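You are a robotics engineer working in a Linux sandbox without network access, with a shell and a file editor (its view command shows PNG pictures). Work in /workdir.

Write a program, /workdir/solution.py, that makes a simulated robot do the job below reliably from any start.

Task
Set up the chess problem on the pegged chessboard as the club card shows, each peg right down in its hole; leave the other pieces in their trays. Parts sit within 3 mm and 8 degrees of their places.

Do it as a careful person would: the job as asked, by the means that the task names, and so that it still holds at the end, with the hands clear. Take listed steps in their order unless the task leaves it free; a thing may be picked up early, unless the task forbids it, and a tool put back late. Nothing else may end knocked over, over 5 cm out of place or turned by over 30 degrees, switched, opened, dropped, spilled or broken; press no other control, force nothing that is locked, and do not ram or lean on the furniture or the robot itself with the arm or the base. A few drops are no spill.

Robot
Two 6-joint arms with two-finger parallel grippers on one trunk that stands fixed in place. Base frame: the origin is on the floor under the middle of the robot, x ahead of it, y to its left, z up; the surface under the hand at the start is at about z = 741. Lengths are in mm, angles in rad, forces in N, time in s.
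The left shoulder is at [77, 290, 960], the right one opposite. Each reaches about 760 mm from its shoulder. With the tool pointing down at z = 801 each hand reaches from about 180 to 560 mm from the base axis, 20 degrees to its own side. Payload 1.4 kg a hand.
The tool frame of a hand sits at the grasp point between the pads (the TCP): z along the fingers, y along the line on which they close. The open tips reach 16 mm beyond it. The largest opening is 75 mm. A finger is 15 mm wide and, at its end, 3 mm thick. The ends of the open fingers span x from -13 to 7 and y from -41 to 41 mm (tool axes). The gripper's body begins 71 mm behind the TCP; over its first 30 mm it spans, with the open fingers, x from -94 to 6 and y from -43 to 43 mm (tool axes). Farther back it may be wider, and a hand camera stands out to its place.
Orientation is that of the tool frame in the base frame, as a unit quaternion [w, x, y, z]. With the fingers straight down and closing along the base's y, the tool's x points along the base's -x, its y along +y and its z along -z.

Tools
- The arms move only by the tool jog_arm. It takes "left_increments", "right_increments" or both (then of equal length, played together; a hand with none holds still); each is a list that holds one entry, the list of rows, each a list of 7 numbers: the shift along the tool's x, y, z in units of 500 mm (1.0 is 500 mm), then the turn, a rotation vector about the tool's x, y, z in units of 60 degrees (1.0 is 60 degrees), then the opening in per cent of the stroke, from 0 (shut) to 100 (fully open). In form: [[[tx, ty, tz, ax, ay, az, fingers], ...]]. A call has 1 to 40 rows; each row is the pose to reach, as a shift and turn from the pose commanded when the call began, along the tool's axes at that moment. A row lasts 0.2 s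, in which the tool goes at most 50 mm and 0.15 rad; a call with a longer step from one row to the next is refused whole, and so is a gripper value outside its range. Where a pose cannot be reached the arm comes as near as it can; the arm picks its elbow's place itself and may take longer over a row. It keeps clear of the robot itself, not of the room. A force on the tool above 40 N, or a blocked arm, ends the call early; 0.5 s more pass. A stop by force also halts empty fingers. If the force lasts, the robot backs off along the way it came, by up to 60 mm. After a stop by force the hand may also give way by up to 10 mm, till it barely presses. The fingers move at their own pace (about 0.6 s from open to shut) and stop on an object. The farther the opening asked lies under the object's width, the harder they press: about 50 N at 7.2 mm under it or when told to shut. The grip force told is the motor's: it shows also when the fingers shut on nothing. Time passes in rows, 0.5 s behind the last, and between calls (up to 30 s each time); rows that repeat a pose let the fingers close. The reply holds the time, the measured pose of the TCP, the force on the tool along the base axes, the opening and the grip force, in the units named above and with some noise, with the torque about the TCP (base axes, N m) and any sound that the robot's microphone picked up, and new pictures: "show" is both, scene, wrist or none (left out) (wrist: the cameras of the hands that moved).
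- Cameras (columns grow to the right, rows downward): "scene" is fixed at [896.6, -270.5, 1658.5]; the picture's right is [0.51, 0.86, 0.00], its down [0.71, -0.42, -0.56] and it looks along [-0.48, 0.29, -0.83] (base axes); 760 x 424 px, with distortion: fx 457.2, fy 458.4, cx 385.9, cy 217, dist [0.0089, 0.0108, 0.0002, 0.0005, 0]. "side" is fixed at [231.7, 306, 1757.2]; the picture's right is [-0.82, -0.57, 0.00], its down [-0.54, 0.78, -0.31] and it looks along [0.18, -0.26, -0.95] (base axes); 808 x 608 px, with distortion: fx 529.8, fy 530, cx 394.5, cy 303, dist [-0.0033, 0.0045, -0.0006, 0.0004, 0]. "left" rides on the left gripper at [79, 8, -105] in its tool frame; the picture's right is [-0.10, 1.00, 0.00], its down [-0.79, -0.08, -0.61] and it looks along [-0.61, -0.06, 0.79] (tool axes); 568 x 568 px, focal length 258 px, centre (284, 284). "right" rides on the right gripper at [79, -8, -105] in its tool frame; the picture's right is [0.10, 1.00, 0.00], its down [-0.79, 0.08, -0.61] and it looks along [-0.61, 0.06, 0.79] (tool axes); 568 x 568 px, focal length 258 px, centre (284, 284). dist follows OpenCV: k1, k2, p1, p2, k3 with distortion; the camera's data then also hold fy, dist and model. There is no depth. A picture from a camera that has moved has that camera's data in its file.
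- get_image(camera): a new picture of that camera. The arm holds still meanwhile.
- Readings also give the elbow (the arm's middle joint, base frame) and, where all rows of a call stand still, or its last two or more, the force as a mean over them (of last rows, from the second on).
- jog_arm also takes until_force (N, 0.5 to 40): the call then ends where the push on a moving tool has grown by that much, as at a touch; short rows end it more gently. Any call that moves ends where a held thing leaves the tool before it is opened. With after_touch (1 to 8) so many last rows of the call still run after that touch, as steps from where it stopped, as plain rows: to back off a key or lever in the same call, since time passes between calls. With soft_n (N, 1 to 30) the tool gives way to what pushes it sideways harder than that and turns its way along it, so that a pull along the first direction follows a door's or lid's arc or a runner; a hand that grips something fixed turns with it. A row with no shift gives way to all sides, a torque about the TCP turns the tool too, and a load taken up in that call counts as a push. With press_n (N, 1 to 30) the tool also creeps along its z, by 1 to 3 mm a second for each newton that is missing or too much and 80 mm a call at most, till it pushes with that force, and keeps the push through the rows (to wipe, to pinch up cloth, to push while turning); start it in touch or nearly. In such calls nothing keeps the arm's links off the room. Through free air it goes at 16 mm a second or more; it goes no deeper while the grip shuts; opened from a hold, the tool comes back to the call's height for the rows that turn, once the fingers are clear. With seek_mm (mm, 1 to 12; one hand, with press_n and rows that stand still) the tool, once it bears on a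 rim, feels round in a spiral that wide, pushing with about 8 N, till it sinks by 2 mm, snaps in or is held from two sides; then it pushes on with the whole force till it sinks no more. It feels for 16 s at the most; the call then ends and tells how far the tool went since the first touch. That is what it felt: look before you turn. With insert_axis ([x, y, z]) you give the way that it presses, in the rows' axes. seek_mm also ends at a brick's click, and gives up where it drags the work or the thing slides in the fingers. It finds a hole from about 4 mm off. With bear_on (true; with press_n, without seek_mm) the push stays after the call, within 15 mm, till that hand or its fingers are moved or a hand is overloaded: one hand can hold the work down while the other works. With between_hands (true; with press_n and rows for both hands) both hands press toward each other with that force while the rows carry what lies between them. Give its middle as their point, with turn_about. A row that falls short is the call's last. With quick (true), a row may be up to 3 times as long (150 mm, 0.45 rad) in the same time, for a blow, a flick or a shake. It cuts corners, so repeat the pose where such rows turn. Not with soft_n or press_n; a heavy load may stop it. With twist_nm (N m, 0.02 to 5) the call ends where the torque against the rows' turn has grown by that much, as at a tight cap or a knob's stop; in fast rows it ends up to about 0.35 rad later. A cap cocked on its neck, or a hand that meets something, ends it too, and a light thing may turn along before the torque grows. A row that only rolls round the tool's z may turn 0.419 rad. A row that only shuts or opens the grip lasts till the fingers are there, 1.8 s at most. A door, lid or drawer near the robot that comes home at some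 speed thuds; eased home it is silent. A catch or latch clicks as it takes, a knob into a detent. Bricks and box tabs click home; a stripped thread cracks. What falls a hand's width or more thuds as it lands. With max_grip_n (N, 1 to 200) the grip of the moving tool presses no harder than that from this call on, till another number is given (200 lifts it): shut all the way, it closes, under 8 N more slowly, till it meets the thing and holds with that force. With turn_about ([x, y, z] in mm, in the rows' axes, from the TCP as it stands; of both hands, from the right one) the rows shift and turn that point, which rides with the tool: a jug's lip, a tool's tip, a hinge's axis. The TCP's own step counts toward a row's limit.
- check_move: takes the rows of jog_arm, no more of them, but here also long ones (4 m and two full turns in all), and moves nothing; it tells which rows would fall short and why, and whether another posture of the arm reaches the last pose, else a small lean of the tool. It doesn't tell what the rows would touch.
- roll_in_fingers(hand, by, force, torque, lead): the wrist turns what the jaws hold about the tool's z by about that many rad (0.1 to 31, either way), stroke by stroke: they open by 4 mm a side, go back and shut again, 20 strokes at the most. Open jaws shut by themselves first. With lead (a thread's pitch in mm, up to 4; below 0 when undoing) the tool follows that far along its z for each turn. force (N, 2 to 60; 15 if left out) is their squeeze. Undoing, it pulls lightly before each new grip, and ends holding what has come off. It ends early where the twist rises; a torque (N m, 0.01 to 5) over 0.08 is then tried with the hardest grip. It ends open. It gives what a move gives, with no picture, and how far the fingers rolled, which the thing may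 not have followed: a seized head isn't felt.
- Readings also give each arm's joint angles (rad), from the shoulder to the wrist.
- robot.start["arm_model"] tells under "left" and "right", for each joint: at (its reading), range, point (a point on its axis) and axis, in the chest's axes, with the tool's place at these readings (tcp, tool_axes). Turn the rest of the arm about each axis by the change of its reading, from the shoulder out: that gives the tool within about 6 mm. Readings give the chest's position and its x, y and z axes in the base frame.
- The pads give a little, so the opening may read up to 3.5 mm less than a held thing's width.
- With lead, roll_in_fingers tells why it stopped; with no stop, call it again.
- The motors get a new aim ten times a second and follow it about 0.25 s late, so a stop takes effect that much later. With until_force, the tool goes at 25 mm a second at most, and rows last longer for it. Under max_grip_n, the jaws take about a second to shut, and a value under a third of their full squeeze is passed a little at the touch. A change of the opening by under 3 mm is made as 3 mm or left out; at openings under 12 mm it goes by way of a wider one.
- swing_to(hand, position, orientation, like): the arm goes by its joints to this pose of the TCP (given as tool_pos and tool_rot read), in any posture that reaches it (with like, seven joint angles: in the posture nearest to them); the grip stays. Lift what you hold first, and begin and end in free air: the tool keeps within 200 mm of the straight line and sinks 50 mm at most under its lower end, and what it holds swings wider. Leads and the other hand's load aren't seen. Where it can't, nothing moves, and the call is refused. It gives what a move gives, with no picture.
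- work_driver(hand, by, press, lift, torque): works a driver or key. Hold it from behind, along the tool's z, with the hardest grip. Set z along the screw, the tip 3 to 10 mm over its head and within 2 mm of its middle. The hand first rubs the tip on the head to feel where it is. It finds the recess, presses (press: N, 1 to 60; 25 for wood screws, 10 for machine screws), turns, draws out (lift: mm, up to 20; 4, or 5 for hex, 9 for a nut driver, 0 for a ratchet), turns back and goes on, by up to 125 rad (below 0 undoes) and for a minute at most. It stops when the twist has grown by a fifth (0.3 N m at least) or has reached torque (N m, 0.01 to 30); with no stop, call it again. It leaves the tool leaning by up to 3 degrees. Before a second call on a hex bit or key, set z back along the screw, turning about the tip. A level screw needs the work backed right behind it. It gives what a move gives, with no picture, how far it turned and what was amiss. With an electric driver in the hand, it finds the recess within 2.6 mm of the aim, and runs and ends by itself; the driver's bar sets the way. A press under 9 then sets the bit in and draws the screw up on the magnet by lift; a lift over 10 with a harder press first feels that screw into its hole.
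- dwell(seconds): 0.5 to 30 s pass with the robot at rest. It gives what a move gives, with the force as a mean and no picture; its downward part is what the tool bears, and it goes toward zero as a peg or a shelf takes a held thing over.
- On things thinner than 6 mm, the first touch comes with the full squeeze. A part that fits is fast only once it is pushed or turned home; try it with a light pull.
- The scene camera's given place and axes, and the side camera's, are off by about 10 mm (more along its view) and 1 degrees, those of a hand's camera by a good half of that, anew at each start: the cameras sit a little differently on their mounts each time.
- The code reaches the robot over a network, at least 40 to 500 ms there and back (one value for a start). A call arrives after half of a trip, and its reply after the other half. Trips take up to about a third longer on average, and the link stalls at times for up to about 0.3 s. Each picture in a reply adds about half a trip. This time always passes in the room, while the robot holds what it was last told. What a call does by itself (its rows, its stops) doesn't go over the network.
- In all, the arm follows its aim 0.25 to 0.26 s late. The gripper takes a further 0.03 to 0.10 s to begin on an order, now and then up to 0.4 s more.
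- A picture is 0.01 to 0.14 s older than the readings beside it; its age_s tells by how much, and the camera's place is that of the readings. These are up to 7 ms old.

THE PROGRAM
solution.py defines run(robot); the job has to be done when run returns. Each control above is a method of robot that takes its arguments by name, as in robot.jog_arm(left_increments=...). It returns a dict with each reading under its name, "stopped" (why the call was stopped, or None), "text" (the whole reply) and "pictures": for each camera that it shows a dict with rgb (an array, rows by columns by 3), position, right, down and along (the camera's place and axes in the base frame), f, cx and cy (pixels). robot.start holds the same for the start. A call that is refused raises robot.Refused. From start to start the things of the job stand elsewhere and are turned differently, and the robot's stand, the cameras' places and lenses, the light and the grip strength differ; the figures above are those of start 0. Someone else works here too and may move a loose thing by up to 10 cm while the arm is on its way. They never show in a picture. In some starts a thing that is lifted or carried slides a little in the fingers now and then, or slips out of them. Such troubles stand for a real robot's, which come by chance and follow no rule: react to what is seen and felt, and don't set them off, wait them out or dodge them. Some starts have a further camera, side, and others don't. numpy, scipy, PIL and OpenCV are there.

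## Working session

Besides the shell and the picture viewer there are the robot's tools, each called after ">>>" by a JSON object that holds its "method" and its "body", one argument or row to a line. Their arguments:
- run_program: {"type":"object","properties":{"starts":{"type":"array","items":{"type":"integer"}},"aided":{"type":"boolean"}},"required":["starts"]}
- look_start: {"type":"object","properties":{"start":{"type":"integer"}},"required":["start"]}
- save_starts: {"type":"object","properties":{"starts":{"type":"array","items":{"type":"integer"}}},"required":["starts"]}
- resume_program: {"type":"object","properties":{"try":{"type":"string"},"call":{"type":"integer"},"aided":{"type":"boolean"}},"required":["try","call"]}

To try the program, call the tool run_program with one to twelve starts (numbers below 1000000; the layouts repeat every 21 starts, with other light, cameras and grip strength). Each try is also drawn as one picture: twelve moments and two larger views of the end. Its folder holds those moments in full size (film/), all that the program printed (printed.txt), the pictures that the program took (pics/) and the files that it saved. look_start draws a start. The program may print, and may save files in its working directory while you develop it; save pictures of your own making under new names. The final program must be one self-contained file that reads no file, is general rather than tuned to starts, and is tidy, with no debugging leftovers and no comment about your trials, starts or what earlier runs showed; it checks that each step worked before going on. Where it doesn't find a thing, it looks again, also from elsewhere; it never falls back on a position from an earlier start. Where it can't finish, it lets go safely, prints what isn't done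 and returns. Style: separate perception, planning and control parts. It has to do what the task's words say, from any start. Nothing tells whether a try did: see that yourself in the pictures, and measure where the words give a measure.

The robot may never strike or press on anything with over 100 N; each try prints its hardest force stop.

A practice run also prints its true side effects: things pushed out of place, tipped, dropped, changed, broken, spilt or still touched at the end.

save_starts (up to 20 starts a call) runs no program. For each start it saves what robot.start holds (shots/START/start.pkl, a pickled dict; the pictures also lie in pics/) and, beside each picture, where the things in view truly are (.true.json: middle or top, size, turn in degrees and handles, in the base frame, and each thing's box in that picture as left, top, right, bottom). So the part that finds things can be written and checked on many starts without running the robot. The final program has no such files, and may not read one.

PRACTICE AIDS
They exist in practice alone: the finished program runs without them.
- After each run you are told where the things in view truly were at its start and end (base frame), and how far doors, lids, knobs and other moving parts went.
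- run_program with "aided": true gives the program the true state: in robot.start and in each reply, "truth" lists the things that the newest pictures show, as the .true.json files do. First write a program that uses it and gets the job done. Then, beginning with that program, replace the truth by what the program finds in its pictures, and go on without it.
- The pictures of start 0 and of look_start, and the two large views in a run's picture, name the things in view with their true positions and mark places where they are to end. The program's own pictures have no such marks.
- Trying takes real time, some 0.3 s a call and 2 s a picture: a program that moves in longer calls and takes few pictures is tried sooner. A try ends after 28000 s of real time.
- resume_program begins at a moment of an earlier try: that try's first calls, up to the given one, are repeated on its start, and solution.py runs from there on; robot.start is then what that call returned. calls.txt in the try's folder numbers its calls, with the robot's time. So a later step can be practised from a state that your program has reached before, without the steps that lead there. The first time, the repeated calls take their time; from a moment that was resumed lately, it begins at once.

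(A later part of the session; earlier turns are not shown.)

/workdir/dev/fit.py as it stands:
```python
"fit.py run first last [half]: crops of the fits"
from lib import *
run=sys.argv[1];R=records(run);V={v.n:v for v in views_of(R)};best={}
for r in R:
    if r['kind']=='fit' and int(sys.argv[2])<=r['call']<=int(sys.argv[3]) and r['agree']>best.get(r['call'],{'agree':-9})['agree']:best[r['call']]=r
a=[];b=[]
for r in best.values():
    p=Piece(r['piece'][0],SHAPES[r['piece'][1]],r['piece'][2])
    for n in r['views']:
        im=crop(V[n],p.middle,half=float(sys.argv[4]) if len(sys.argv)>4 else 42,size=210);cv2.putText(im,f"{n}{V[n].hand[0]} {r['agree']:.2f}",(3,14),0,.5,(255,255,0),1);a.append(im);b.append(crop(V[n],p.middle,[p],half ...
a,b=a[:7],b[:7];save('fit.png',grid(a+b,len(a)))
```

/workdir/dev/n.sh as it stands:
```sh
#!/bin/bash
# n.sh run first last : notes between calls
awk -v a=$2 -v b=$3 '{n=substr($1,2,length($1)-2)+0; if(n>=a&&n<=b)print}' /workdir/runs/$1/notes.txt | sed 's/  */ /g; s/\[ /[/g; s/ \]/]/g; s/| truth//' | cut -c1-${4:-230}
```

View /workdir/v/fit.png

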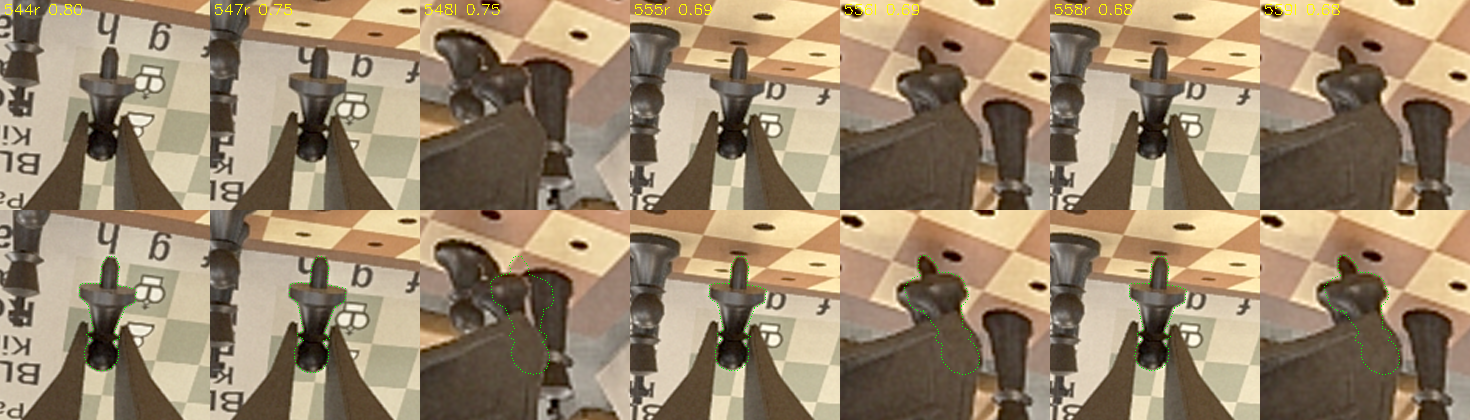

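```bash
cd /workdir/dev; export OMP_NUM_THREADS=1 OPENBLAS_NUM_THREADS=1; ./n.sh 026_start26 380 800 210 | grep -v "ADVANCE\| held\|SETBACK" | awk '/white knight/{f=1} f' | head -48; python fit.py 026_start16 1205 1213 36
```

```text
[422] PLAN H white knight [670.8 513.8 759.1] tilt 68 head 151  d[0.4 0.6 -0.9] tilt 68 @422 risk 8.0 left s 25 open 49 [663.4 513. 771.8] tilt 43 head -3 roll 4 skew 30 pad [3.4 0. 13.9] to [468.6 112.8 777.4]
[424] aim 0.80 shift [0. 0.2 -0.1] togo [-0.5 5.9 -54.7] lead [0.2 0.5 -0.9]
[426] aim 0.70 shift [0.2 0. 0.] togo [-0.1 1.1 -24.5] lead [0.3 0.3 -1.9]
[430] LOSE aim white knight [670.8 513.8 759.1] tilt 68 head 151  d[0.4 0.6 -0.9] tilt 68 @430
[430] RECOVER 0.09/0.54/0.11 things round the white knight aren't where they were
[440] found white knight [670.8 514. 759.] tilt 68 head 151  d[0.4 0.8 -1.] tilt 68 @440
[448] PLAN H white knight [671.1 514.1 759.1] tilt 68 head 151  d[0.3 0.6 -0.9] tilt 68 @448 risk 8.8 left s 25 open 49 [663.7 513.2 771.8] tilt 43 head -2 roll 4 skew 30 pad [3.4 0. 13.9] to [468.6 112.8 777.4
[450] aim 0.75 shift [0.2 0. -0.1] togo [-1.1 4.3 -55.4] lead [-1. 0.7 -1.6]
[452] aim 0.71 shift [-0. 0.2 -0.] togo [-0.1 1.3 -24.4] lead [-0.6 -0.3 -2.3]
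[455] LOSE aim white knight [671.1 514.1 759.1] tilt 68 head 151  d[0.3 0.6 -0.9] tilt 68 @455
[455] RECOVER 0.03/0.56/0.03 things round the white knight aren't where they were
[465] found white knight [671.1 514.2 759.] tilt 68 head 151  d[0.3 0.7 -1.] tilt 68 @465
[473] PLAN H white knight [671. 514. 759.2] tilt 68 head 150  d[0.1 0.7 -0.8] tilt 68 @473 risk 9.4 left s 25 open 49 [663.5 513.2 771.8] tilt 43 head -3 roll 4 skew 30 pad [3.4 0. 13.9] to [468.6 112.8 777.4]
[475] aim 0.77 shift [0.3 0.3 -0.2] togo [0.7 5. -54.4] lead [0.7 0.5 -0.5]
[477] aim 0.67 shift [0.3 0. -0.] togo [-0.4 1. -23.9] lead [0.4 0.3 -0.8]
[482] RECOVER 0.16/0.55 things round the white knight aren't where they were
[492] PLAN H white knight [671. 514.1 759.1] tilt 68 head 151  d[0.4 0.6 -0.9] tilt 68 @492 risk 10.0 left s 25 open 49 [663.6 513.3 771.8] tilt 43 head -3 roll 4 skew 30 pad [3.4 -0. 13.9] to [468.6 112.8 777.
[494] aim 0.79 shift [0.2 0.4 -0.2] togo [0.8 5.2 -54.9] lead [0.7 0.3 -0.6]
[496] aim 0.70 shift [0.5 -0.1 -0.] togo [0. 0. -23.5] lead [0.6 -0.6 -0.6]
[501] LOSE aim white knight [671. 514.1 759.1] tilt 68 head 151  d[0.4 0.6 -0.9] tilt 68 @501
[501] RECOVER 0.14/0.55/0.16 things round the white knight aren't where they were
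[511] found white knight [670.9 514.2 759.1] tilt 68 head 152  d[0.3 0.8 -0.9] tilt 68 @511
[519] PLAN H white knight [671.3 513.9 759.1] tilt 68 head 151  d[0.4 0.7 -0.9] tilt 68 @519 risk 10.8 left s 25 open 49 [663.8 513.1 771.7] tilt 43 head -2 roll 4 skew 30 pad [3.4 0. 13.9] to [468.6 112.8 777.
[521] aim 0.82 shift [-0. 0.3 -0.2] togo [-0.8 4.4 -55.3] lead [-0.5 -0. -1.1]
[523] aim 0.66 shift [0.1 -0.1 0.1] togo [1.3 1.1 -24.2] lead [0.7 -0.2 -2.]
[527] LOSE aim white knight [671.3 513.9 759.1] tilt 68 head 151  d[0.4 0.7 -0.9] tilt 68 @527
[527] RECOVER 0.09/0.52/0.08 things round the white knight aren't where they were
[537] found white knight [671.1 514.1 759.] tilt 68 head 151  d[0.3 0.8 -1.] tilt 68 @537
[545] PLAN S white knight [671. 514. 759.2] tilt 68 head 151  d[0.3 0.7 -0.8] tilt 68 @545 risk 5.5 left s 13.0 open 0 [680.1 515.7 776.2] tilt 48 head 46 roll 0 skew 63 pad [19.1 -4.8 10.6] to [-7.3 -13.1 -0.]
[547] aim 0.76 shift [-0.4 1.2 0.3] togo [-0.8 2.4 -50.1] lead [-0.1 0.8 -2.3]
[549] locate l aim False [0. 0. 0. 0. 0. 0.]
[549] aim 0.70 shift [-0.9 0.9 -0.4] togo [0.2 -1.1 -18.4] lead [0.6 -0.1 -1.5]
[553] locate l aim False [0. 0. 0. 0. 0. 0.]
[553] aim 0.67 shift [-0.1 0.2 -0.] togo [0.5 -0.8 0.4] lead [-0.1 0.4 -1.7]
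[566] LOSE examine white knight [671.2 514. 759.2] tilt 68 head 151  d[3.6 6.5 -1.8] tilt 63 @566
[566] found white knight [667.6 507.9 760.2] tilt 62 head 146  d[0.1 0.4 -0.8] tilt 63 @566
[574] PLAN H white knight [667.5 507.7 760.4] tilt 62 head 146  d[0. 0.4 -0.6] tilt 63 @574 risk 10.2 left s 35 open 54 [655.7 513. 779.] tilt 30 head -2 roll 1 skew 29 pad [3.4 0. 13.9] to [468.6 112.8 777.4]
[576] aim 0.49/0.77 shift [0.3 -0.1 0.] togo [4.5 1.7 -49.6] lead [1.1 0.3 2.7]
[578] aim 0.73 shift [0.2 -0.1 -0.1] togo [-0.5 -0.7 -27.8] lead [0.3 0. -1.8]
[588] aim 0.67 shift [0.3 -0.4 -0.2] togo [0.3 -0.9 2.4] lead [1. -0.2 0.7]
[591] aim 0.71 shift [-0. -0.3 -0.1] togo [0.6 -0.2 -0.6] lead [1. -0.3 1.3]
[592] RECOVER the white knight isn't in the fingers
[592] LOSE aim white knight [669. 512.7 761.4] tilt 58 head 179  d[-31.9 -1.9 8.4] tilt 97 @592
[603] PLAN T black king [628.1 -187.5 753.8] tilt 93 head -131  d[-0. -0.1 -0.2] tilt 93 @603 risk 4.7 right s 41 open 20 [620.6 -196. 765.6] tilt 33 head 49 roll 0 skew -0 pad [2.4 -0. 12.9] to [346.1 108.7 74
[605] aim 0.68 shift [0.3 0.8 -0.1] togo [0.1 -0.3 -59.1] lead [-0.6 -1.3 -2.5]
[607] aim 0.69 shift [0.2 0.3 0.] togo [0.3 -0. -24.1] lead [-0.2 -0.7 -2.8]
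[610] locate r aim False [0. 0. 0. 0. 0. 0.]
[610] aim 0.70 shift [-0. 0.4 -0.] togo [-0.5 -0.3 0.1] lead [-0.9 -0.4 -3.4]
```

View /workdir/v/fit.png

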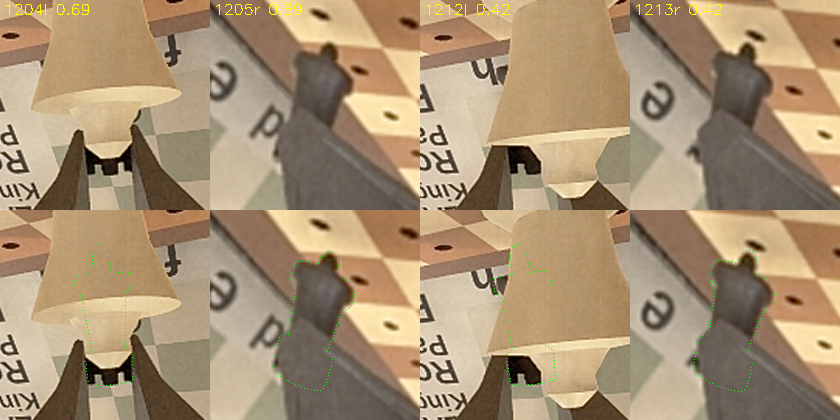

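```bash
cd /workdir; cat src/h_clearance.py src/i_paths.py; cd dev; export OMP_NUM_THREADS=1 OPENBLAS_NUM_THREADS=1; python fit.py 026_start26 424 430 70
```

```text
# ======================================================================================
# Planning: room for the hand. Bodies are lists of balls (x, y, z, radius).
# ======================================================================================

def finger_section(z):
    """Where a finger's back is at a place along the tool, and how thick the finger is there."""
    return (np.interp(z, [-57, -38, 2.8, FINGERTIP], [-92, -55, -18.5, TIP_BACK]),
            np.interp(z, [-55, -11, FINGERTIP], [25, 7.5, 3.1]))


def finger_edges(opening):
    """Points along the outer edges of the fingers' ends, and all across the gap that their tips sweep."""
    z = FINGERTIP - np.arange(0, 17, 2.0)
    back, thickness = finger_section(z)
    edges = [np.c_[x, side * (opening / 2 + thickness), z]
             for x in (back, np.full(len(z), TIP_FRONT)) for side in (-1, 1)]
    across = np.linspace(-1, 1, 3 + int(opening / RIM_WIDTH)) * (opening / 2 + thickness[0])
    return np.vstack(edges + [lattice([TIP_BACK, 0, TIP_FRONT], across, [FINGERTIP])])


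def finger_balls():
    """The wedge of the finger on the tool's +y side, with its pad at y = 0."""
    balls = [[x, y, FINGERTIP, 0] for x in (TIP_BACK, TIP_FRONT) for y in (0, 3.1)]
    for z in (15.7, 11.8, 7.5, 2.8, -3, -10, -18, -27, -37, -48, -60):
        back, radius = np.divide(finger_section(z), [1, 2])
        first, last = back + 1.35 * radius, TIP_FRONT - radius
        balls += [[x, radius, z, radius] for x in np.linspace(first, last, 2 + int((last - first) / (3 + radius)))]
    return np.array(balls)


FINGER = finger_balls()
PALM = np.vstack([np.c_[lattice([-78, -55, -32, -10], [-48, -24, 0, 24, 48], [-86]), np.full(20, 18)],
                  [[-44, 0, z, 38] for z in (-115, -140, -170)],
                  [[x, 7, -120, 12] for x in (10, 30, 50, 68)], [[86, 7, -114, 19]]])


def hand_balls(hand, *openings):
    finger = np.vstack([FINGER + [0, opening / 2, 0, 0] for opening in openings])
    return np.vstack([finger, finger * [1, -1, 1, 1], PALM * [1, SIDE[hand], 1, 1]])


def placed(frame, balls, margin=0.0):
    """Balls given in a frame, as seen from its parent and grown by a margin."""
    return np.c_[carried(frame, balls), balls[:, 3] + margin]


def link_middles(hand, tools):
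    """The middles of balls of LINK_RADIUS along the arm, from its shoulder to its wrist."""
    places = arm_chain(hand, joints_for(hand, tools)[0])[0][..., 1:5, :]
    shares = np.arange(1, 5)[:, None, None] / 4
    middles = places[..., None, :-1, :] * (1 - shares) + places[..., None, 1:, :] * shares
    return middles.reshape(tools.shape[:-2] + (-1, 3))


def free_width(scene, hand):
    """How far the free space reaches to a hand's side: furniture may stand beside the table."""
    if len(scene.trays) < 2:
        return 1e3
    return max(SIDE[hand] * tray.frame[1, 3] for tray in scene.trays) + 265


def parked(scene, hand):
    return pose(facing(0.0), [290, min(350, free_width(scene, hand) - 95) * SIDE[hand], TABLE + 200])


class Room:
    """The free space for one arm, as the scene and the other arm leave it. With no pose given,
    the other arm is taken to be somewhere about its parking place."""

    LINK_RADIUS, BETWEEN_ARMS = 45.0, 45.0

    def __init__(self, scene, eye, other_tool=None, ignore=()):
        self.scene, self.eye, self.hand = scene, eye, eye.hand
        self.pieces = [piece for piece in scene.pieces if piece not in ignore] + list(filter(scene.is_seated, scene.lost))
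        other, margin = OTHER[self.hand], self.BETWEEN_ARMS
        if other_tool is None:
            other_tool, margin = parked(scene, other), 2 * margin
        links = link_middles(other, other_tool)
        self.other = np.vstack([placed(other_tool, hand_balls(other, FULL_OPENING)[::-3], margin),
                                np.c_[links, np.full(len(links), self.LINK_RADIUS + margin)]])

    def joints(self, tools):
        """The joint angles and the arm's slack for true tool poses."""
        return joints_for(self.hand, self.eye.errors.reading_for(tools))

    def within_reach(self, tools):
        """The tool poses, drawn a little toward the shoulder where the arm would fall short."""
        inward = unit(level(shoulder(self.hand) - tools[..., :3, 3]))
        for _ in range(4):
            tools = shifted(tools, np.clip(4 - self.joints(tools)[1], 0, 8)[..., None] * inward)
        return tools

    def within_width(self, tools, balls, margin):
        """The tool poses, drawn inward where a body on the tool would near the free space's sides."""
        for side in HANDS:
            beyond = (SIDE[side] * carried(tools, balls)[..., 1] + balls[:, 3]).max(-1) - free_width(self.scene, side)
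            tools = shifted(tools, np.outer(np.clip(beyond + margin, 0, 60), -SIDE[side] * EY))
        return tools

    def wall_gap(self, points):
        """How far points stay from the robot's trunk, the furniture, the card and the other arm."""
        gap = norm(np.maximum(points[..., ::2] - TRUNK_EDGE, 0)) - 20
        for side in HANDS:
            gap = np.minimum(gap, free_width(self.scene, side) - SIDE[side] * points[..., 1])
        if self.scene.board is not None:
            local = points - self.scene.board.frame[:3, 3]
            to_card = np.maximum((165 - local[..., 0]) * 0.88 + local[..., 2] * 0.48, np.abs(local[..., 1]) - 290)
            gap = np.minimum(gap, to_card)
        near = points[..., 2] > (self.other[:, 2] - self.other[:, 3]).min() - 90
        gap[near] = np.minimum(gap[near], (cdist(self.other[:, :3], points[near]) - self.other[:, 3:]).min(0))
        return gap

    def piece_gap(self, points, radii):
        flat, radii = points.reshape(-1, 3), np.broadcast_to(radii, points.shape[:-1]).ravel()
        gap = np.full(len(flat), 1e3)
        for piece in self.pieces:
            near = np.flatnonzero(cdist([piece.middle], flat)[0] < radii + piece.shape.length / 2 + 35)
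            gap[near] = np.minimum(gap[near], piece.gap(flat[near]))
        return gap.reshape(points.shape[:-1])

    def gaps(self, tools, balls):
        """For tool poses: how far each ball on the tool stays from the ground, and from all else."""
        points, radii = carried(tools, balls), balls[:, 3]
        links = self.wall_gap(link_middles(self.hand, tools)[..., 1::3, :]).min(-1, keepdims=True)
        rest = np.minimum(self.piece_gap(points, radii), self.wall_gap(points)) - radii
        return self.scene.ground_gap(points) - radii, np.minimum(rest, links - self.LINK_RADIUS)

    def gap(self, tools, balls):
        return np.minimum(*self.gaps(tools, balls)).min(-1)

    def risk(self, tools, balls):
        """How tight it is for a body on the tool. The fingertips' place is known best, so they
        may come nearest to things."""
        ground, rest = self.gaps(tools, balls)
        doubt = np.minimum(np.hypot(balls[:, 0], balls[:, 2] - FINGERTIP) / 90, 1)
        return (0.7 * shortfall(ground, 4 * doubt, 1 + 13 * doubt).max(-1)
                + 1.5 * shortfall(rest, 2.5 + 3 * doubt, 8 + 10 * doubt).max(-1))

    def catching_risk(self, tools, opening):
        """The risk that the fingers land on the rack or a rim, or drag it along as they shut."""
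        return shortfall(self.scene.ground_gap(carried(tools, finger_edges(opening)), 3.0).min(-1), 1.2, 4.5)

    def posture_risk(self, tools, lookout):
        """The risk of nearing the arm's limits, of a wrist that is turned far, of seeing few
        landmarks from a lookout's height above the pose, and of repeating what has failed."""
        joints, slack = joints_for(self.hand, tools)
        near = slack > -60
        if near.any():
            slack[near] = self.joints(tools[near])[1]
        tilt = -np.arcsin(tools[:, 2, 0].clip(-1, 1))
        repeating = sum(np.exp(-np.sum(((tools - failed) / [0.5, 0.5, 0.5, 30])**2, axis=(1, 2)))
                        for failed in self.scene.failed_poses)
        return (shortfall(slack, 7, 40) + 0.03 * joints[:, 5]**2 + 0.15 * ((tilt - 12 * DEG) / (35 * DEG))**2
                + 0.6 * shortfall(self.marks_seen(shifted(tools, lookout * UP)), 0, 9) + 0.7 * repeating)

    def marks_seen(self, tools):
        """How many marks of the board and the trays the camera sees well from each tool pose."""
        cameras, marks = tools @ self.eye.mount, self.scene.marks()
        local = carried(inverse(cameras), marks)
        aside, down, ahead = np.abs(local[..., 0]), local[..., 1], local[..., 2]
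        return np.sum((np.maximum(aside, -down) < 1.05 * ahead) & (down < np.maximum(aside - 0.3 * ahead, 0))
                      & (cameras[:, 2, 3:] - marks[:, 2] > 0.22 * norm(local)) & (ahead < 400), axis=1)


def shortfall(value, needed, wanted):
    """Zero from the wanted value on, one at the needed value, infinite below it."""
    return np.where(value < needed, np.inf, np.clip((wanted - value) / (wanted - needed), 0, 1)**2)
# ======================================================================================
# Planning: ways and viewpoints.
# ======================================================================================

OVER_ANY_PIECE = 105.0  # The TCP's height at which the fingers clear even a piece not yet seen.


def straight(start, end, step, turn=0.12):
    """Poses along the straight way to the end, at most a step (mm) and a turn apart."""
    twist = twist_between(start, end)
    count = int(max(norm(twist[:3]) / step, norm(twist[3:]) / turn)) + 1
    return twisted(start, np.arange(1, count + 1)[:, None] / count * twist)


def plan_way(room, start, end, balls, margin):
    """True tool poses from start to end: by the joints, and only as high as it takes to clear
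    everything by the margin. None if there is no such way."""
    first, last = (room.joints(tool)[0] for tool in (start, end))
    count = 2 + int(max(norm(end[:3, 3] - start[:3, 3]) / 12, np.abs(last - first).max() / 0.05))
    way = room.eye.errors.true_pose(tool_at(room.hand, np.linspace(first, last, count)))
    way[0], way[-1] = start, end
    way = room.within_width(way, balls, margin + 1)
    lifts, blocked = np.zeros(count), np.ones(count, bool)
    while blocked.any():
        if lifts.max() > 200:
            return None
        lacking = margin - room.gap(shifted(way, np.outer(lifts, UP))[blocked], balls)
        lifts[blocked] += np.where(lacking > 0, np.clip(lacking, 3, 20), 0)
        blocked[blocked] = lacking > 0
    apart = np.abs(np.subtract.outer(np.arange(count), np.arange(count)))
    way = shifted(way, np.outer((lifts - 5 * np.maximum(apart - 1, 0)).max(1), UP))
    way = room.within_reach(way)
    if room.joints(way[1:])[1].min() < 0 or room.gap(way, balls).min() < margin / 2:
        return None
    return np.concatenate([way, end[None]])


def way_out(room, tool, balls):
    """The short straight shift along which a hand gains the most room."""
    shifts = 35 * BALL_CORNERS[BALL_CORNERS[:, 2] >= 0]
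    gaps = sum(room.gap(shifted(tool, share * shifts), balls) for share in (0.15, 0.3, 0.6, 1.0))
    return shifts[np.argmax(gaps + 20 * np.minimum(room.joints(shifted(tool, shifts))[1], 2))]


def overviews(hand):
    """Tool poses high over the table, from the hand's own side inward; then further ones."""
    return [mirrored(hand, pose(facing(heading * DEG, tilt * DEG), [x, y, TABLE + height]))
            for x, y, height, heading, tilt in (
                (420, 310, 280, 10, 18), (425, 200, 280, -8, 18), (430, 100, 265, -22, 22), (450, 0, 230, -40, 30),
                (500, 60, 180, -30, 25), (520, 180, 230, 0, 25), (480, 300, 250, -20, 22), (360, 180, 250, 0, 8))]


def viewpoints(room, target, distance, margin, aside=0.0):
    """Reachable, free tool poses from which the camera sees a target clear of the fingers, by
    some angle aside from the picture's middle."""
    radial = bearing(target - shoulder(room.hand))
    heading, tilt, pitch = lattice(np.arange(-120, 121, 15), np.arange(-30, 56, 10), [8, 22]).T * DEG
    axes = facing(radial + heading, tilt)
    rays = facing(radial + heading, tilt + pitch) @ [0, np.sin(aside), np.cos(aside)]
    tools = pose(axes, target - distance * rays - axes @ room.eye.mount[:3, 3])
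    tools = tools[room.joints(tools)[1] > 15]
    return tools[room.gap(tools, hand_balls(room.hand, FULL_OPENING)) > margin] if len(tools) else tools


def best_viewpoint(room, target, distance, heading, elevation, near):
    """Of the viewpoints, the one that looks most nearly along a heading and down by an elevation
    and is soon reached from the pose `near`; from farther off if need be."""
    for extra in (0, 30, 60, 100, 160):
        tools = viewpoints(room, target, distance + extra, 25.0)
        tools = tools[tools[:, 2, 3] > TABLE + OVER_ANY_PIECE]
        if len(tools):
            rays = target - (tools @ room.eye.mount)[:, :3, 3]
            effort = np.abs(joints_for(room.hand, tools)[0] - joints_for(room.hand, near)[0]).max(1)
            return tools[np.argmin(angle_between(rays, facing(heading, np.pi / 2 - elevation)[:, 2]) + 0.08 * effort)]
    return None


def best_lookout(room, piece, other_eye, cover):
    """The viewpoint with the best sight of an upright piece past the other pieces and a cover of
    balls, across the sight line of another eye."""
    target, marks = piece.at(15.0), piece.at(np.array([8.0, 15.0, 22.0]))
    tools = np.concatenate([viewpoints(room, target, distance, 40.0, aside * DEG)
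                            for distance in (190, 230, 280, 340, 420) for aside in (0, -25, 25)])
    if not len(tools):
        return None
    rays = (tools @ room.eye.mount)[:, :3, 3] - target
    lines = marks[:, None] + unit(rays)[:, None, None] * np.arange(10, 150, 5.0)[:, None]
    covered = (cdist(lines.reshape(-1, 3), cover[:, :3]) < cover[:, 3] + 2).any(1).reshape(lines.shape[:-1])
    hidden = (covered | (room.piece_gap(lines, 0.0) < 4)).any(-1).mean(-1)
    across = np.sin(angle_between(rays, other_eye - target))
    return tools[np.argmin(2 * hidden + 2 * (1 - across) + norm(rays) / 250 + 4 * (unit(rays)[:, 2] - 0.52)**2
                           + shortfall(room.marks_seen(tools), 0, 15))]
```

View /workdir/v/fit.png

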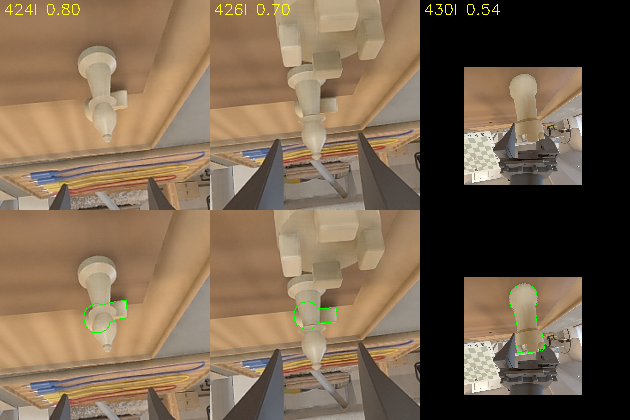

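```bash
cd /workdir; cat src/b_things.py; cat dev/hf.py; cat dev/q7.py; cat dev/g5.py
```

```text
# The open left gripper's outline as its camera sees it (tool frame), how each corner follows
# the opening, and the corners at which a sharp edge to the next one begins.
GRIPPER_CORNERS = np.array([
    [6.3, -62.33, -65.41], [6.3, -62.2, -52.7], [6.3, -44.74, -10.89], [6.3, -40.05, 16.0],
    [6.3, -37.38, 16.0], [-4.89, -37.38, 16.0], [-17.58, -37.55, 2.76], [-55.01, -40.2, -37.84],
    [-1.38, -15.13, -68.75], [-1.19, -3.19, -68.86], [6.3, 2.5, -74.58], [6.3, 2.44, -68.06],
    [6.3, 6.12, -62.39], [6.3, 25.05, -62.42], [-44.89, 39.36, -27.56], [-17.58, 37.55, 2.76],
    [-4.89, 37.38, 16.0], [6.3, 37.38, 16.0], [6.3, 40.05, 16.0], [6.3, 44.74, -10.89],
    [6.3, 60.4, -48.82], [6.3, 60.54, -53.16], [6.3, 60.57, -68.12]])
GRIPPER_TRAVEL = np.array([-0.5] * 8 + [0.0] * 2 + [0.5] * 13)
GRIPPER_EDGES = np.array([0, 1, 2, 3, 4, 5, 6, 8, 10, 12, 14, 15, 16, 17, 18, 19, 21])


def gripper_outline(hand, opening):
    return (GRIPPER_CORNERS + np.outer(GRIPPER_TRAVEL * (opening - FULL_OPENING), EY)) * [1, SIDE[hand], 1]


# ======================================================================================
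# The things of the job. The frames of board and trays lie on the table, under their middles.
# ======================================================================================

TABLE = 741.0  # All heights count from the table; what it differs from this goes into the arms' errors.
SQUARE, BOARD_HALF, BOARD_TOP = 30.0, 140.0, 22.0
TRAY_HALF = np.array([130.0, 155.0])
TRAY_FLOOR, RIM_TOP, RIM_WIDTH = 5.0, 10.7, 4.0
RIM_OUTLINE = 9.0  # The height at which the outline of the rounded rim is seen.
RACK_MIDDLE, RACK_HALF, RACK_TOP = np.array([0.0, -30.0]), np.array([90.0, 65.0]), 17.0
RACK_HOLES = lattice([-60, 0, 60], [-65, 5], [RACK_TOP])
HOLE_RADIUS, PEG_LENGTH = 3.2, 10.0
COLOURS = ("white", "black")
SQUARES = [file + rank for file in "abcdefgh" for rank in "12345678"]


def box(middle, half, top):
    """The low and high corner of a box that stands on the table."""
    return np.r_[np.subtract(middle, half), 0.0], np.r_[np.add(middle, half), top]


def tray_boxes(rim_top):
    """A tray's floor, its rack and the four sides of its rim."""
    return [box([0, 0], TRAY_HALF, TRAY_FLOOR), box(RACK_MIDDLE, RACK_HALF, RACK_TOP)] + [
        box(way * (TRAY_HALF - RIM_WIDTH / 2), np.where(way, RIM_WIDTH / 2, TRAY_HALF), rim_top)
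        for way in np.array([[1, 0], [-1, 0], [0, 1], [0, -1]])]


BOARD_BOX, SOLID_TRAY, SEEN_TRAY = box([0, 0], BOARD_HALF, BOARD_TOP), tray_boxes(RIM_TOP), tray_boxes(RIM_OUTLINE)


def ball_profile(middle, radius, start):
    angles = np.linspace(np.arcsin((start - middle) / radius), 1.4, 9)
    return list(zip(middle + radius * np.sin(angles), radius * np.cos(angles)))


class Shape:
    """A kind of piece. Its frame sits at the peg's tip, with z up its axis. It is turned to a
    profile of (height, radius); slabs of (half thickness, [(height, x)]) are added to that."""

    FOOT = [(0, 1.4), (3, 2.9), (10, 2.9), (10.01, 9.5), (14, 9.5)]

    def __init__(self, kind, profile, slabs=()):
        self.kind, self.profile, self.round = kind, np.array(self.FOOT + profile, float), not slabs
        edges = np.diff(self.profile, axis=0)
        hollow = 1 + np.flatnonzero(edges[:-1, 0] * edges[1:, 1] > edges[:-1, 1] * edges[1:, 0])
        circle = about(UP, np.arange(28) * np.pi / 14)[:, :, 0] * 1.004
        self.parts = [np.vstack([radius * circle + height * UP for height, radius in self.profile[first:last + 1]])
                      for first, last in zip(np.r_[0, hollow], np.r_[hollow, len(edges)])]
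        self.parts += [np.array([[x, y, height] for height, x in outline for y in (-half, half)], float)
                       for half, outline in slabs]
        self.corners = np.vstack(self.parts)
        self.firsts = np.cumsum([0] + [len(part) for part in self.parts])
        self.length = self.corners[:, 2].max()
        self.rolls = [0.0] if self.round else np.arange(30, 360, 60) * DEG

    @cached_property
    def _faces(self):
        return [np.unique(ConvexHull(part).equations.round(4), axis=0) for part in self.parts]

    def contains(self, points):
        return np.any([(points @ faces[:, :3].T + faces[:, 3]).max(-1) < 0 for faces in self._faces], axis=0)

    @cached_property
    def filling(self):
        """Points a millimetre apart all through the piece."""
        points = lattice(np.arange(-11, 12), np.arange(-10, 11), np.arange(0.5, self.length))
        return points[self.contains(points)]

    @cached_property
    def balls(self):
        """Balls along the axis that hold the piece."""
        heights = np.linspace(3, self.length - 3, int(self.length / 6))
        return np.array([[0, 0, height, 1 + norm(self.filling[np.abs(self.filling[:, 2] - height) < 3, :2]).max()]
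                         for height in heights])

    @cached_property
    def resting_tilt(self):
        """How far the axis is from the vertical when the piece lies on its flank."""
        head = self.corners[self.corners[:, 2] > 25]
        return np.pi / 2 + np.arctan((9.5 - head[:, 1]) / (head[:, 2] - 14)).min()

    def width_at(self, height):
        """The width that pads meet round a height."""
        return 2 * norm(self.filling[np.abs(self.filling[:, 2] - height) < 6, :2]).max()

    @cached_property
    def _distances(self):
        outside = np.ones((31, 31, int(self.length) + 8), bool)
        outside[tuple((self.filling + [15, 15, 3.5]).round().astype(int).T)] = False
        return np.where(outside, ndimage.distance_transform_edt(outside) - 0.4,
                        0.6 - ndimage.distance_transform_edt(~outside))

    def gap(self, points):
        """How far points lie outside the piece; below zero inside it."""
        cells = points + [15, 15, 3.5]
        inner = np.clip(cells, 0, np.array(self._distances.shape) - 1)
        gap = norm(cells - inner)
        near = gap < 20
        gap[near] += ndimage.map_coordinates(self._distances, inner[near].T, order=1)
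        gap[~near] += 4
        return gap


SHAPES = {shape.kind: shape for shape in (
    Shape("king", [(16, 7.4), (40, 4.6), (42, 7.5), (44, 4.8), (55, 7.3), (57, 3), (57.2, 1.8), (62, 1.8),
                   (62.1, 3.4), (65.5, 3.4), (65.6, 1.8), (69, 1.8)]),
    Shape("queen", [(16, 7.3), (39, 4.1), (40.7, 7.2), (42.7, 4.2), (54.8, 8.1), (55.7, 3)]
          + ball_profile(57.8, 2.4, 56.3)),
    Shape("bishop", [(16, 7.0), (33, 3.8), (34.7, 6.8), (36.5, 3.8), (39, 5.5), (41.5, 6.0), (45, 4.8)]
          + ball_profile(51.2, 2.0, 49.9)),
    Shape("rook", [(16, 7.4), (34, 5.8), (35.5, 8.1), (42.5, 8.1), (45.8, 7.7)]),
    Shape("pawn", [(16, 6.5), (25.3, 3.6), (26.8, 5.8)] + ball_profile(33.4, 6.0, 28.3)),
    Shape("knight", [(16, 7.6), (19.3, 7.0)],
          [(4.0, [(19.3, 5.2), (48.8, 1.0), (48.8, 0), (41, -6), (31, -8), (19.3, -6.4)]),
           (3.4, [(45, 2.2), (36, 9.8), (33, 8.6), (32.3, 5.5), (38, 1)])]))}
"hf.py runs: replay held fits, old vs new"
from lib import *
import collections
for run in sys.argv[1:]:
    R=records(run);V={v.n:v for v in views_of(R)};S=scene_of(R);G=collections.defaultdict(list);o=[];FT={};TT={}
    for r in R:
        for t in (r.get('reply') or {}).get('truth') or []:
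            if 'chessboard' in t['name'] or 'chessmen' in t['name']:FT={**FT,t['name']:t}
        if r['kind']=='fit' and r['spreads'][0]>r['spreads'][1]*1.2:G[r['call']].append(r);TT[r['call']]=FT
    for n,g in G.items():
        r=g[0];vs=[V[k] for k in r['views']];p=Piece(r['piece'][0],SHAPES[r['piece'][1]],r['prior']);S.pieces=[Piece(a,SHAPES[k],f) for a,k,f in r['others']]
        if not any(q.colour==p.colour and norm(q.middle-p.middle)<90 for q in S.pieces):continue
        ts=[t for v in vs for t in v.truth or [] if t['name']==f'{p.colour} pegged {p.shape.kind}']
        if not ts:continue
        t=min(ts,key=lambda t:norm(to_world(S,TT[n],t['centre'])-p.middle));c=to_world(S,TT[n],t['centre'])
        if norm(c-p.middle)>15:continue
        k=int(np.argmax([a['agree']-.001*s for a,s in zip(g,(0,0,20,20,40,40))]));old=replace(p,frame=g[k]['piece'][2])
        new,ag=Tracker(S,vs,p).follow_held(p,r['pivot'],r['axes'],r['spreads'][0]/2.5)
        e=lambda q:(norm(q.middle-c),abs(angle_between(q.axis,UP)/DEG-t['tilt']))
        o.append((n,*e(old),g[k]['agree'],*e(new),ag))
        for v in vs:vars(v).pop('colour',0)
    o=np.array(o);print(run,len(o),'mean',o[:,1:].mean(0),'bad tilt',(o[:,2]>6).sum(),(o[:,5]>6).sum(),'min agree',o[:,3].min().round(2),np.sort(o[:,6])[:3],o[o[:,5]>6,0],flush=True)
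"q7.py run call colour kind square: simulate shoves + route"
from lib import *
from g1 import desc
def td(T): return f"{T[:3,3]} tilt {-np.arcsin(T[2,0])/DEG:.0f} head {bearing(-T[:3,0])/DEG:.0f}"
def near_state(run,n):
    n=min((int(f.split('_')[-1][:-3]) for f in glob.glob(f'../runs/{run}/state_*')),key=lambda k:abs(k-int(n)));return state(f'{run}/state_{n}')
if __name__=='__main__':
  for arg in sys.argv[1:]:
    run,n,sq=arg.split(':');c,st=near_state(run,n);S=c.scene;p=[p for p in S.pieces if p.name==S.problem[sq] and not S.is_seated(p)][0]
    for i in range(4):
        t=time.time();r=Router(S,[a.eye for a in c.arms.values()],p);print(arg,p,p.middle.round(),f'head {bearing(p.axis)/DEG:.0f} taking {r.taking_risk:.1f}',end=' ')
        s=plan_shove(S,r.rooms.values(),p) if r.taking_risk>1.6 else Shove()
        if s.risk+.6<r.taking_risk:
            print(f'shove {s.risk:.1f}',s.hold.hand,s.hold.height,s.stroke.round(),td(p.frame@s.hold.tool),f'{time.time()-t:.0f}s');p.frame=shoved(p,s.hold.height,s.stroke-5*unit(s.stroke)).frame
        else:
            ro=r.route_to([standing_in(p,S.board.hole(sq))]);print(f'route {ro.risk:.1f}',desc(p,ro),f'{time.time()-t:.0f}s');break
from g1 import *
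E=eyes()
for s in map(int,sys.argv[1:]):
    S=true_scene(s);t0=time.time();o=[]
    for p in S.pieces:
        if p.name not in S.problem.values():continue
        R=Router(S,E,p);t=R.taking_risk
        if t>1.2:
            H=min((R.holds(p,h) for h in HANDS),key=lambda H:H.risk.min());d=f'{p.colour[0]}{p.shape.kind[:2]} {t:.1f}'
            if t<99:d+=' '+desc(p,Route(0,H.hold(np.unravel_index(H.risk.argmin(),H.risk.shape)),p))[:-1][:16]
            if t>2.2 and not p.upright:
                sh=plan_shove(S,R.rooms.values(),p)
                d+=f' shove{sh.risk:.1f}/{sh.hold.height:.0f}/{norm(sh.stroke)-5:.0f}' if sh.hold else ' noshove'
            o.append('['+d+']')
    print(s,f'{time.time()-t0:.0f}s',*o,flush=True)
```

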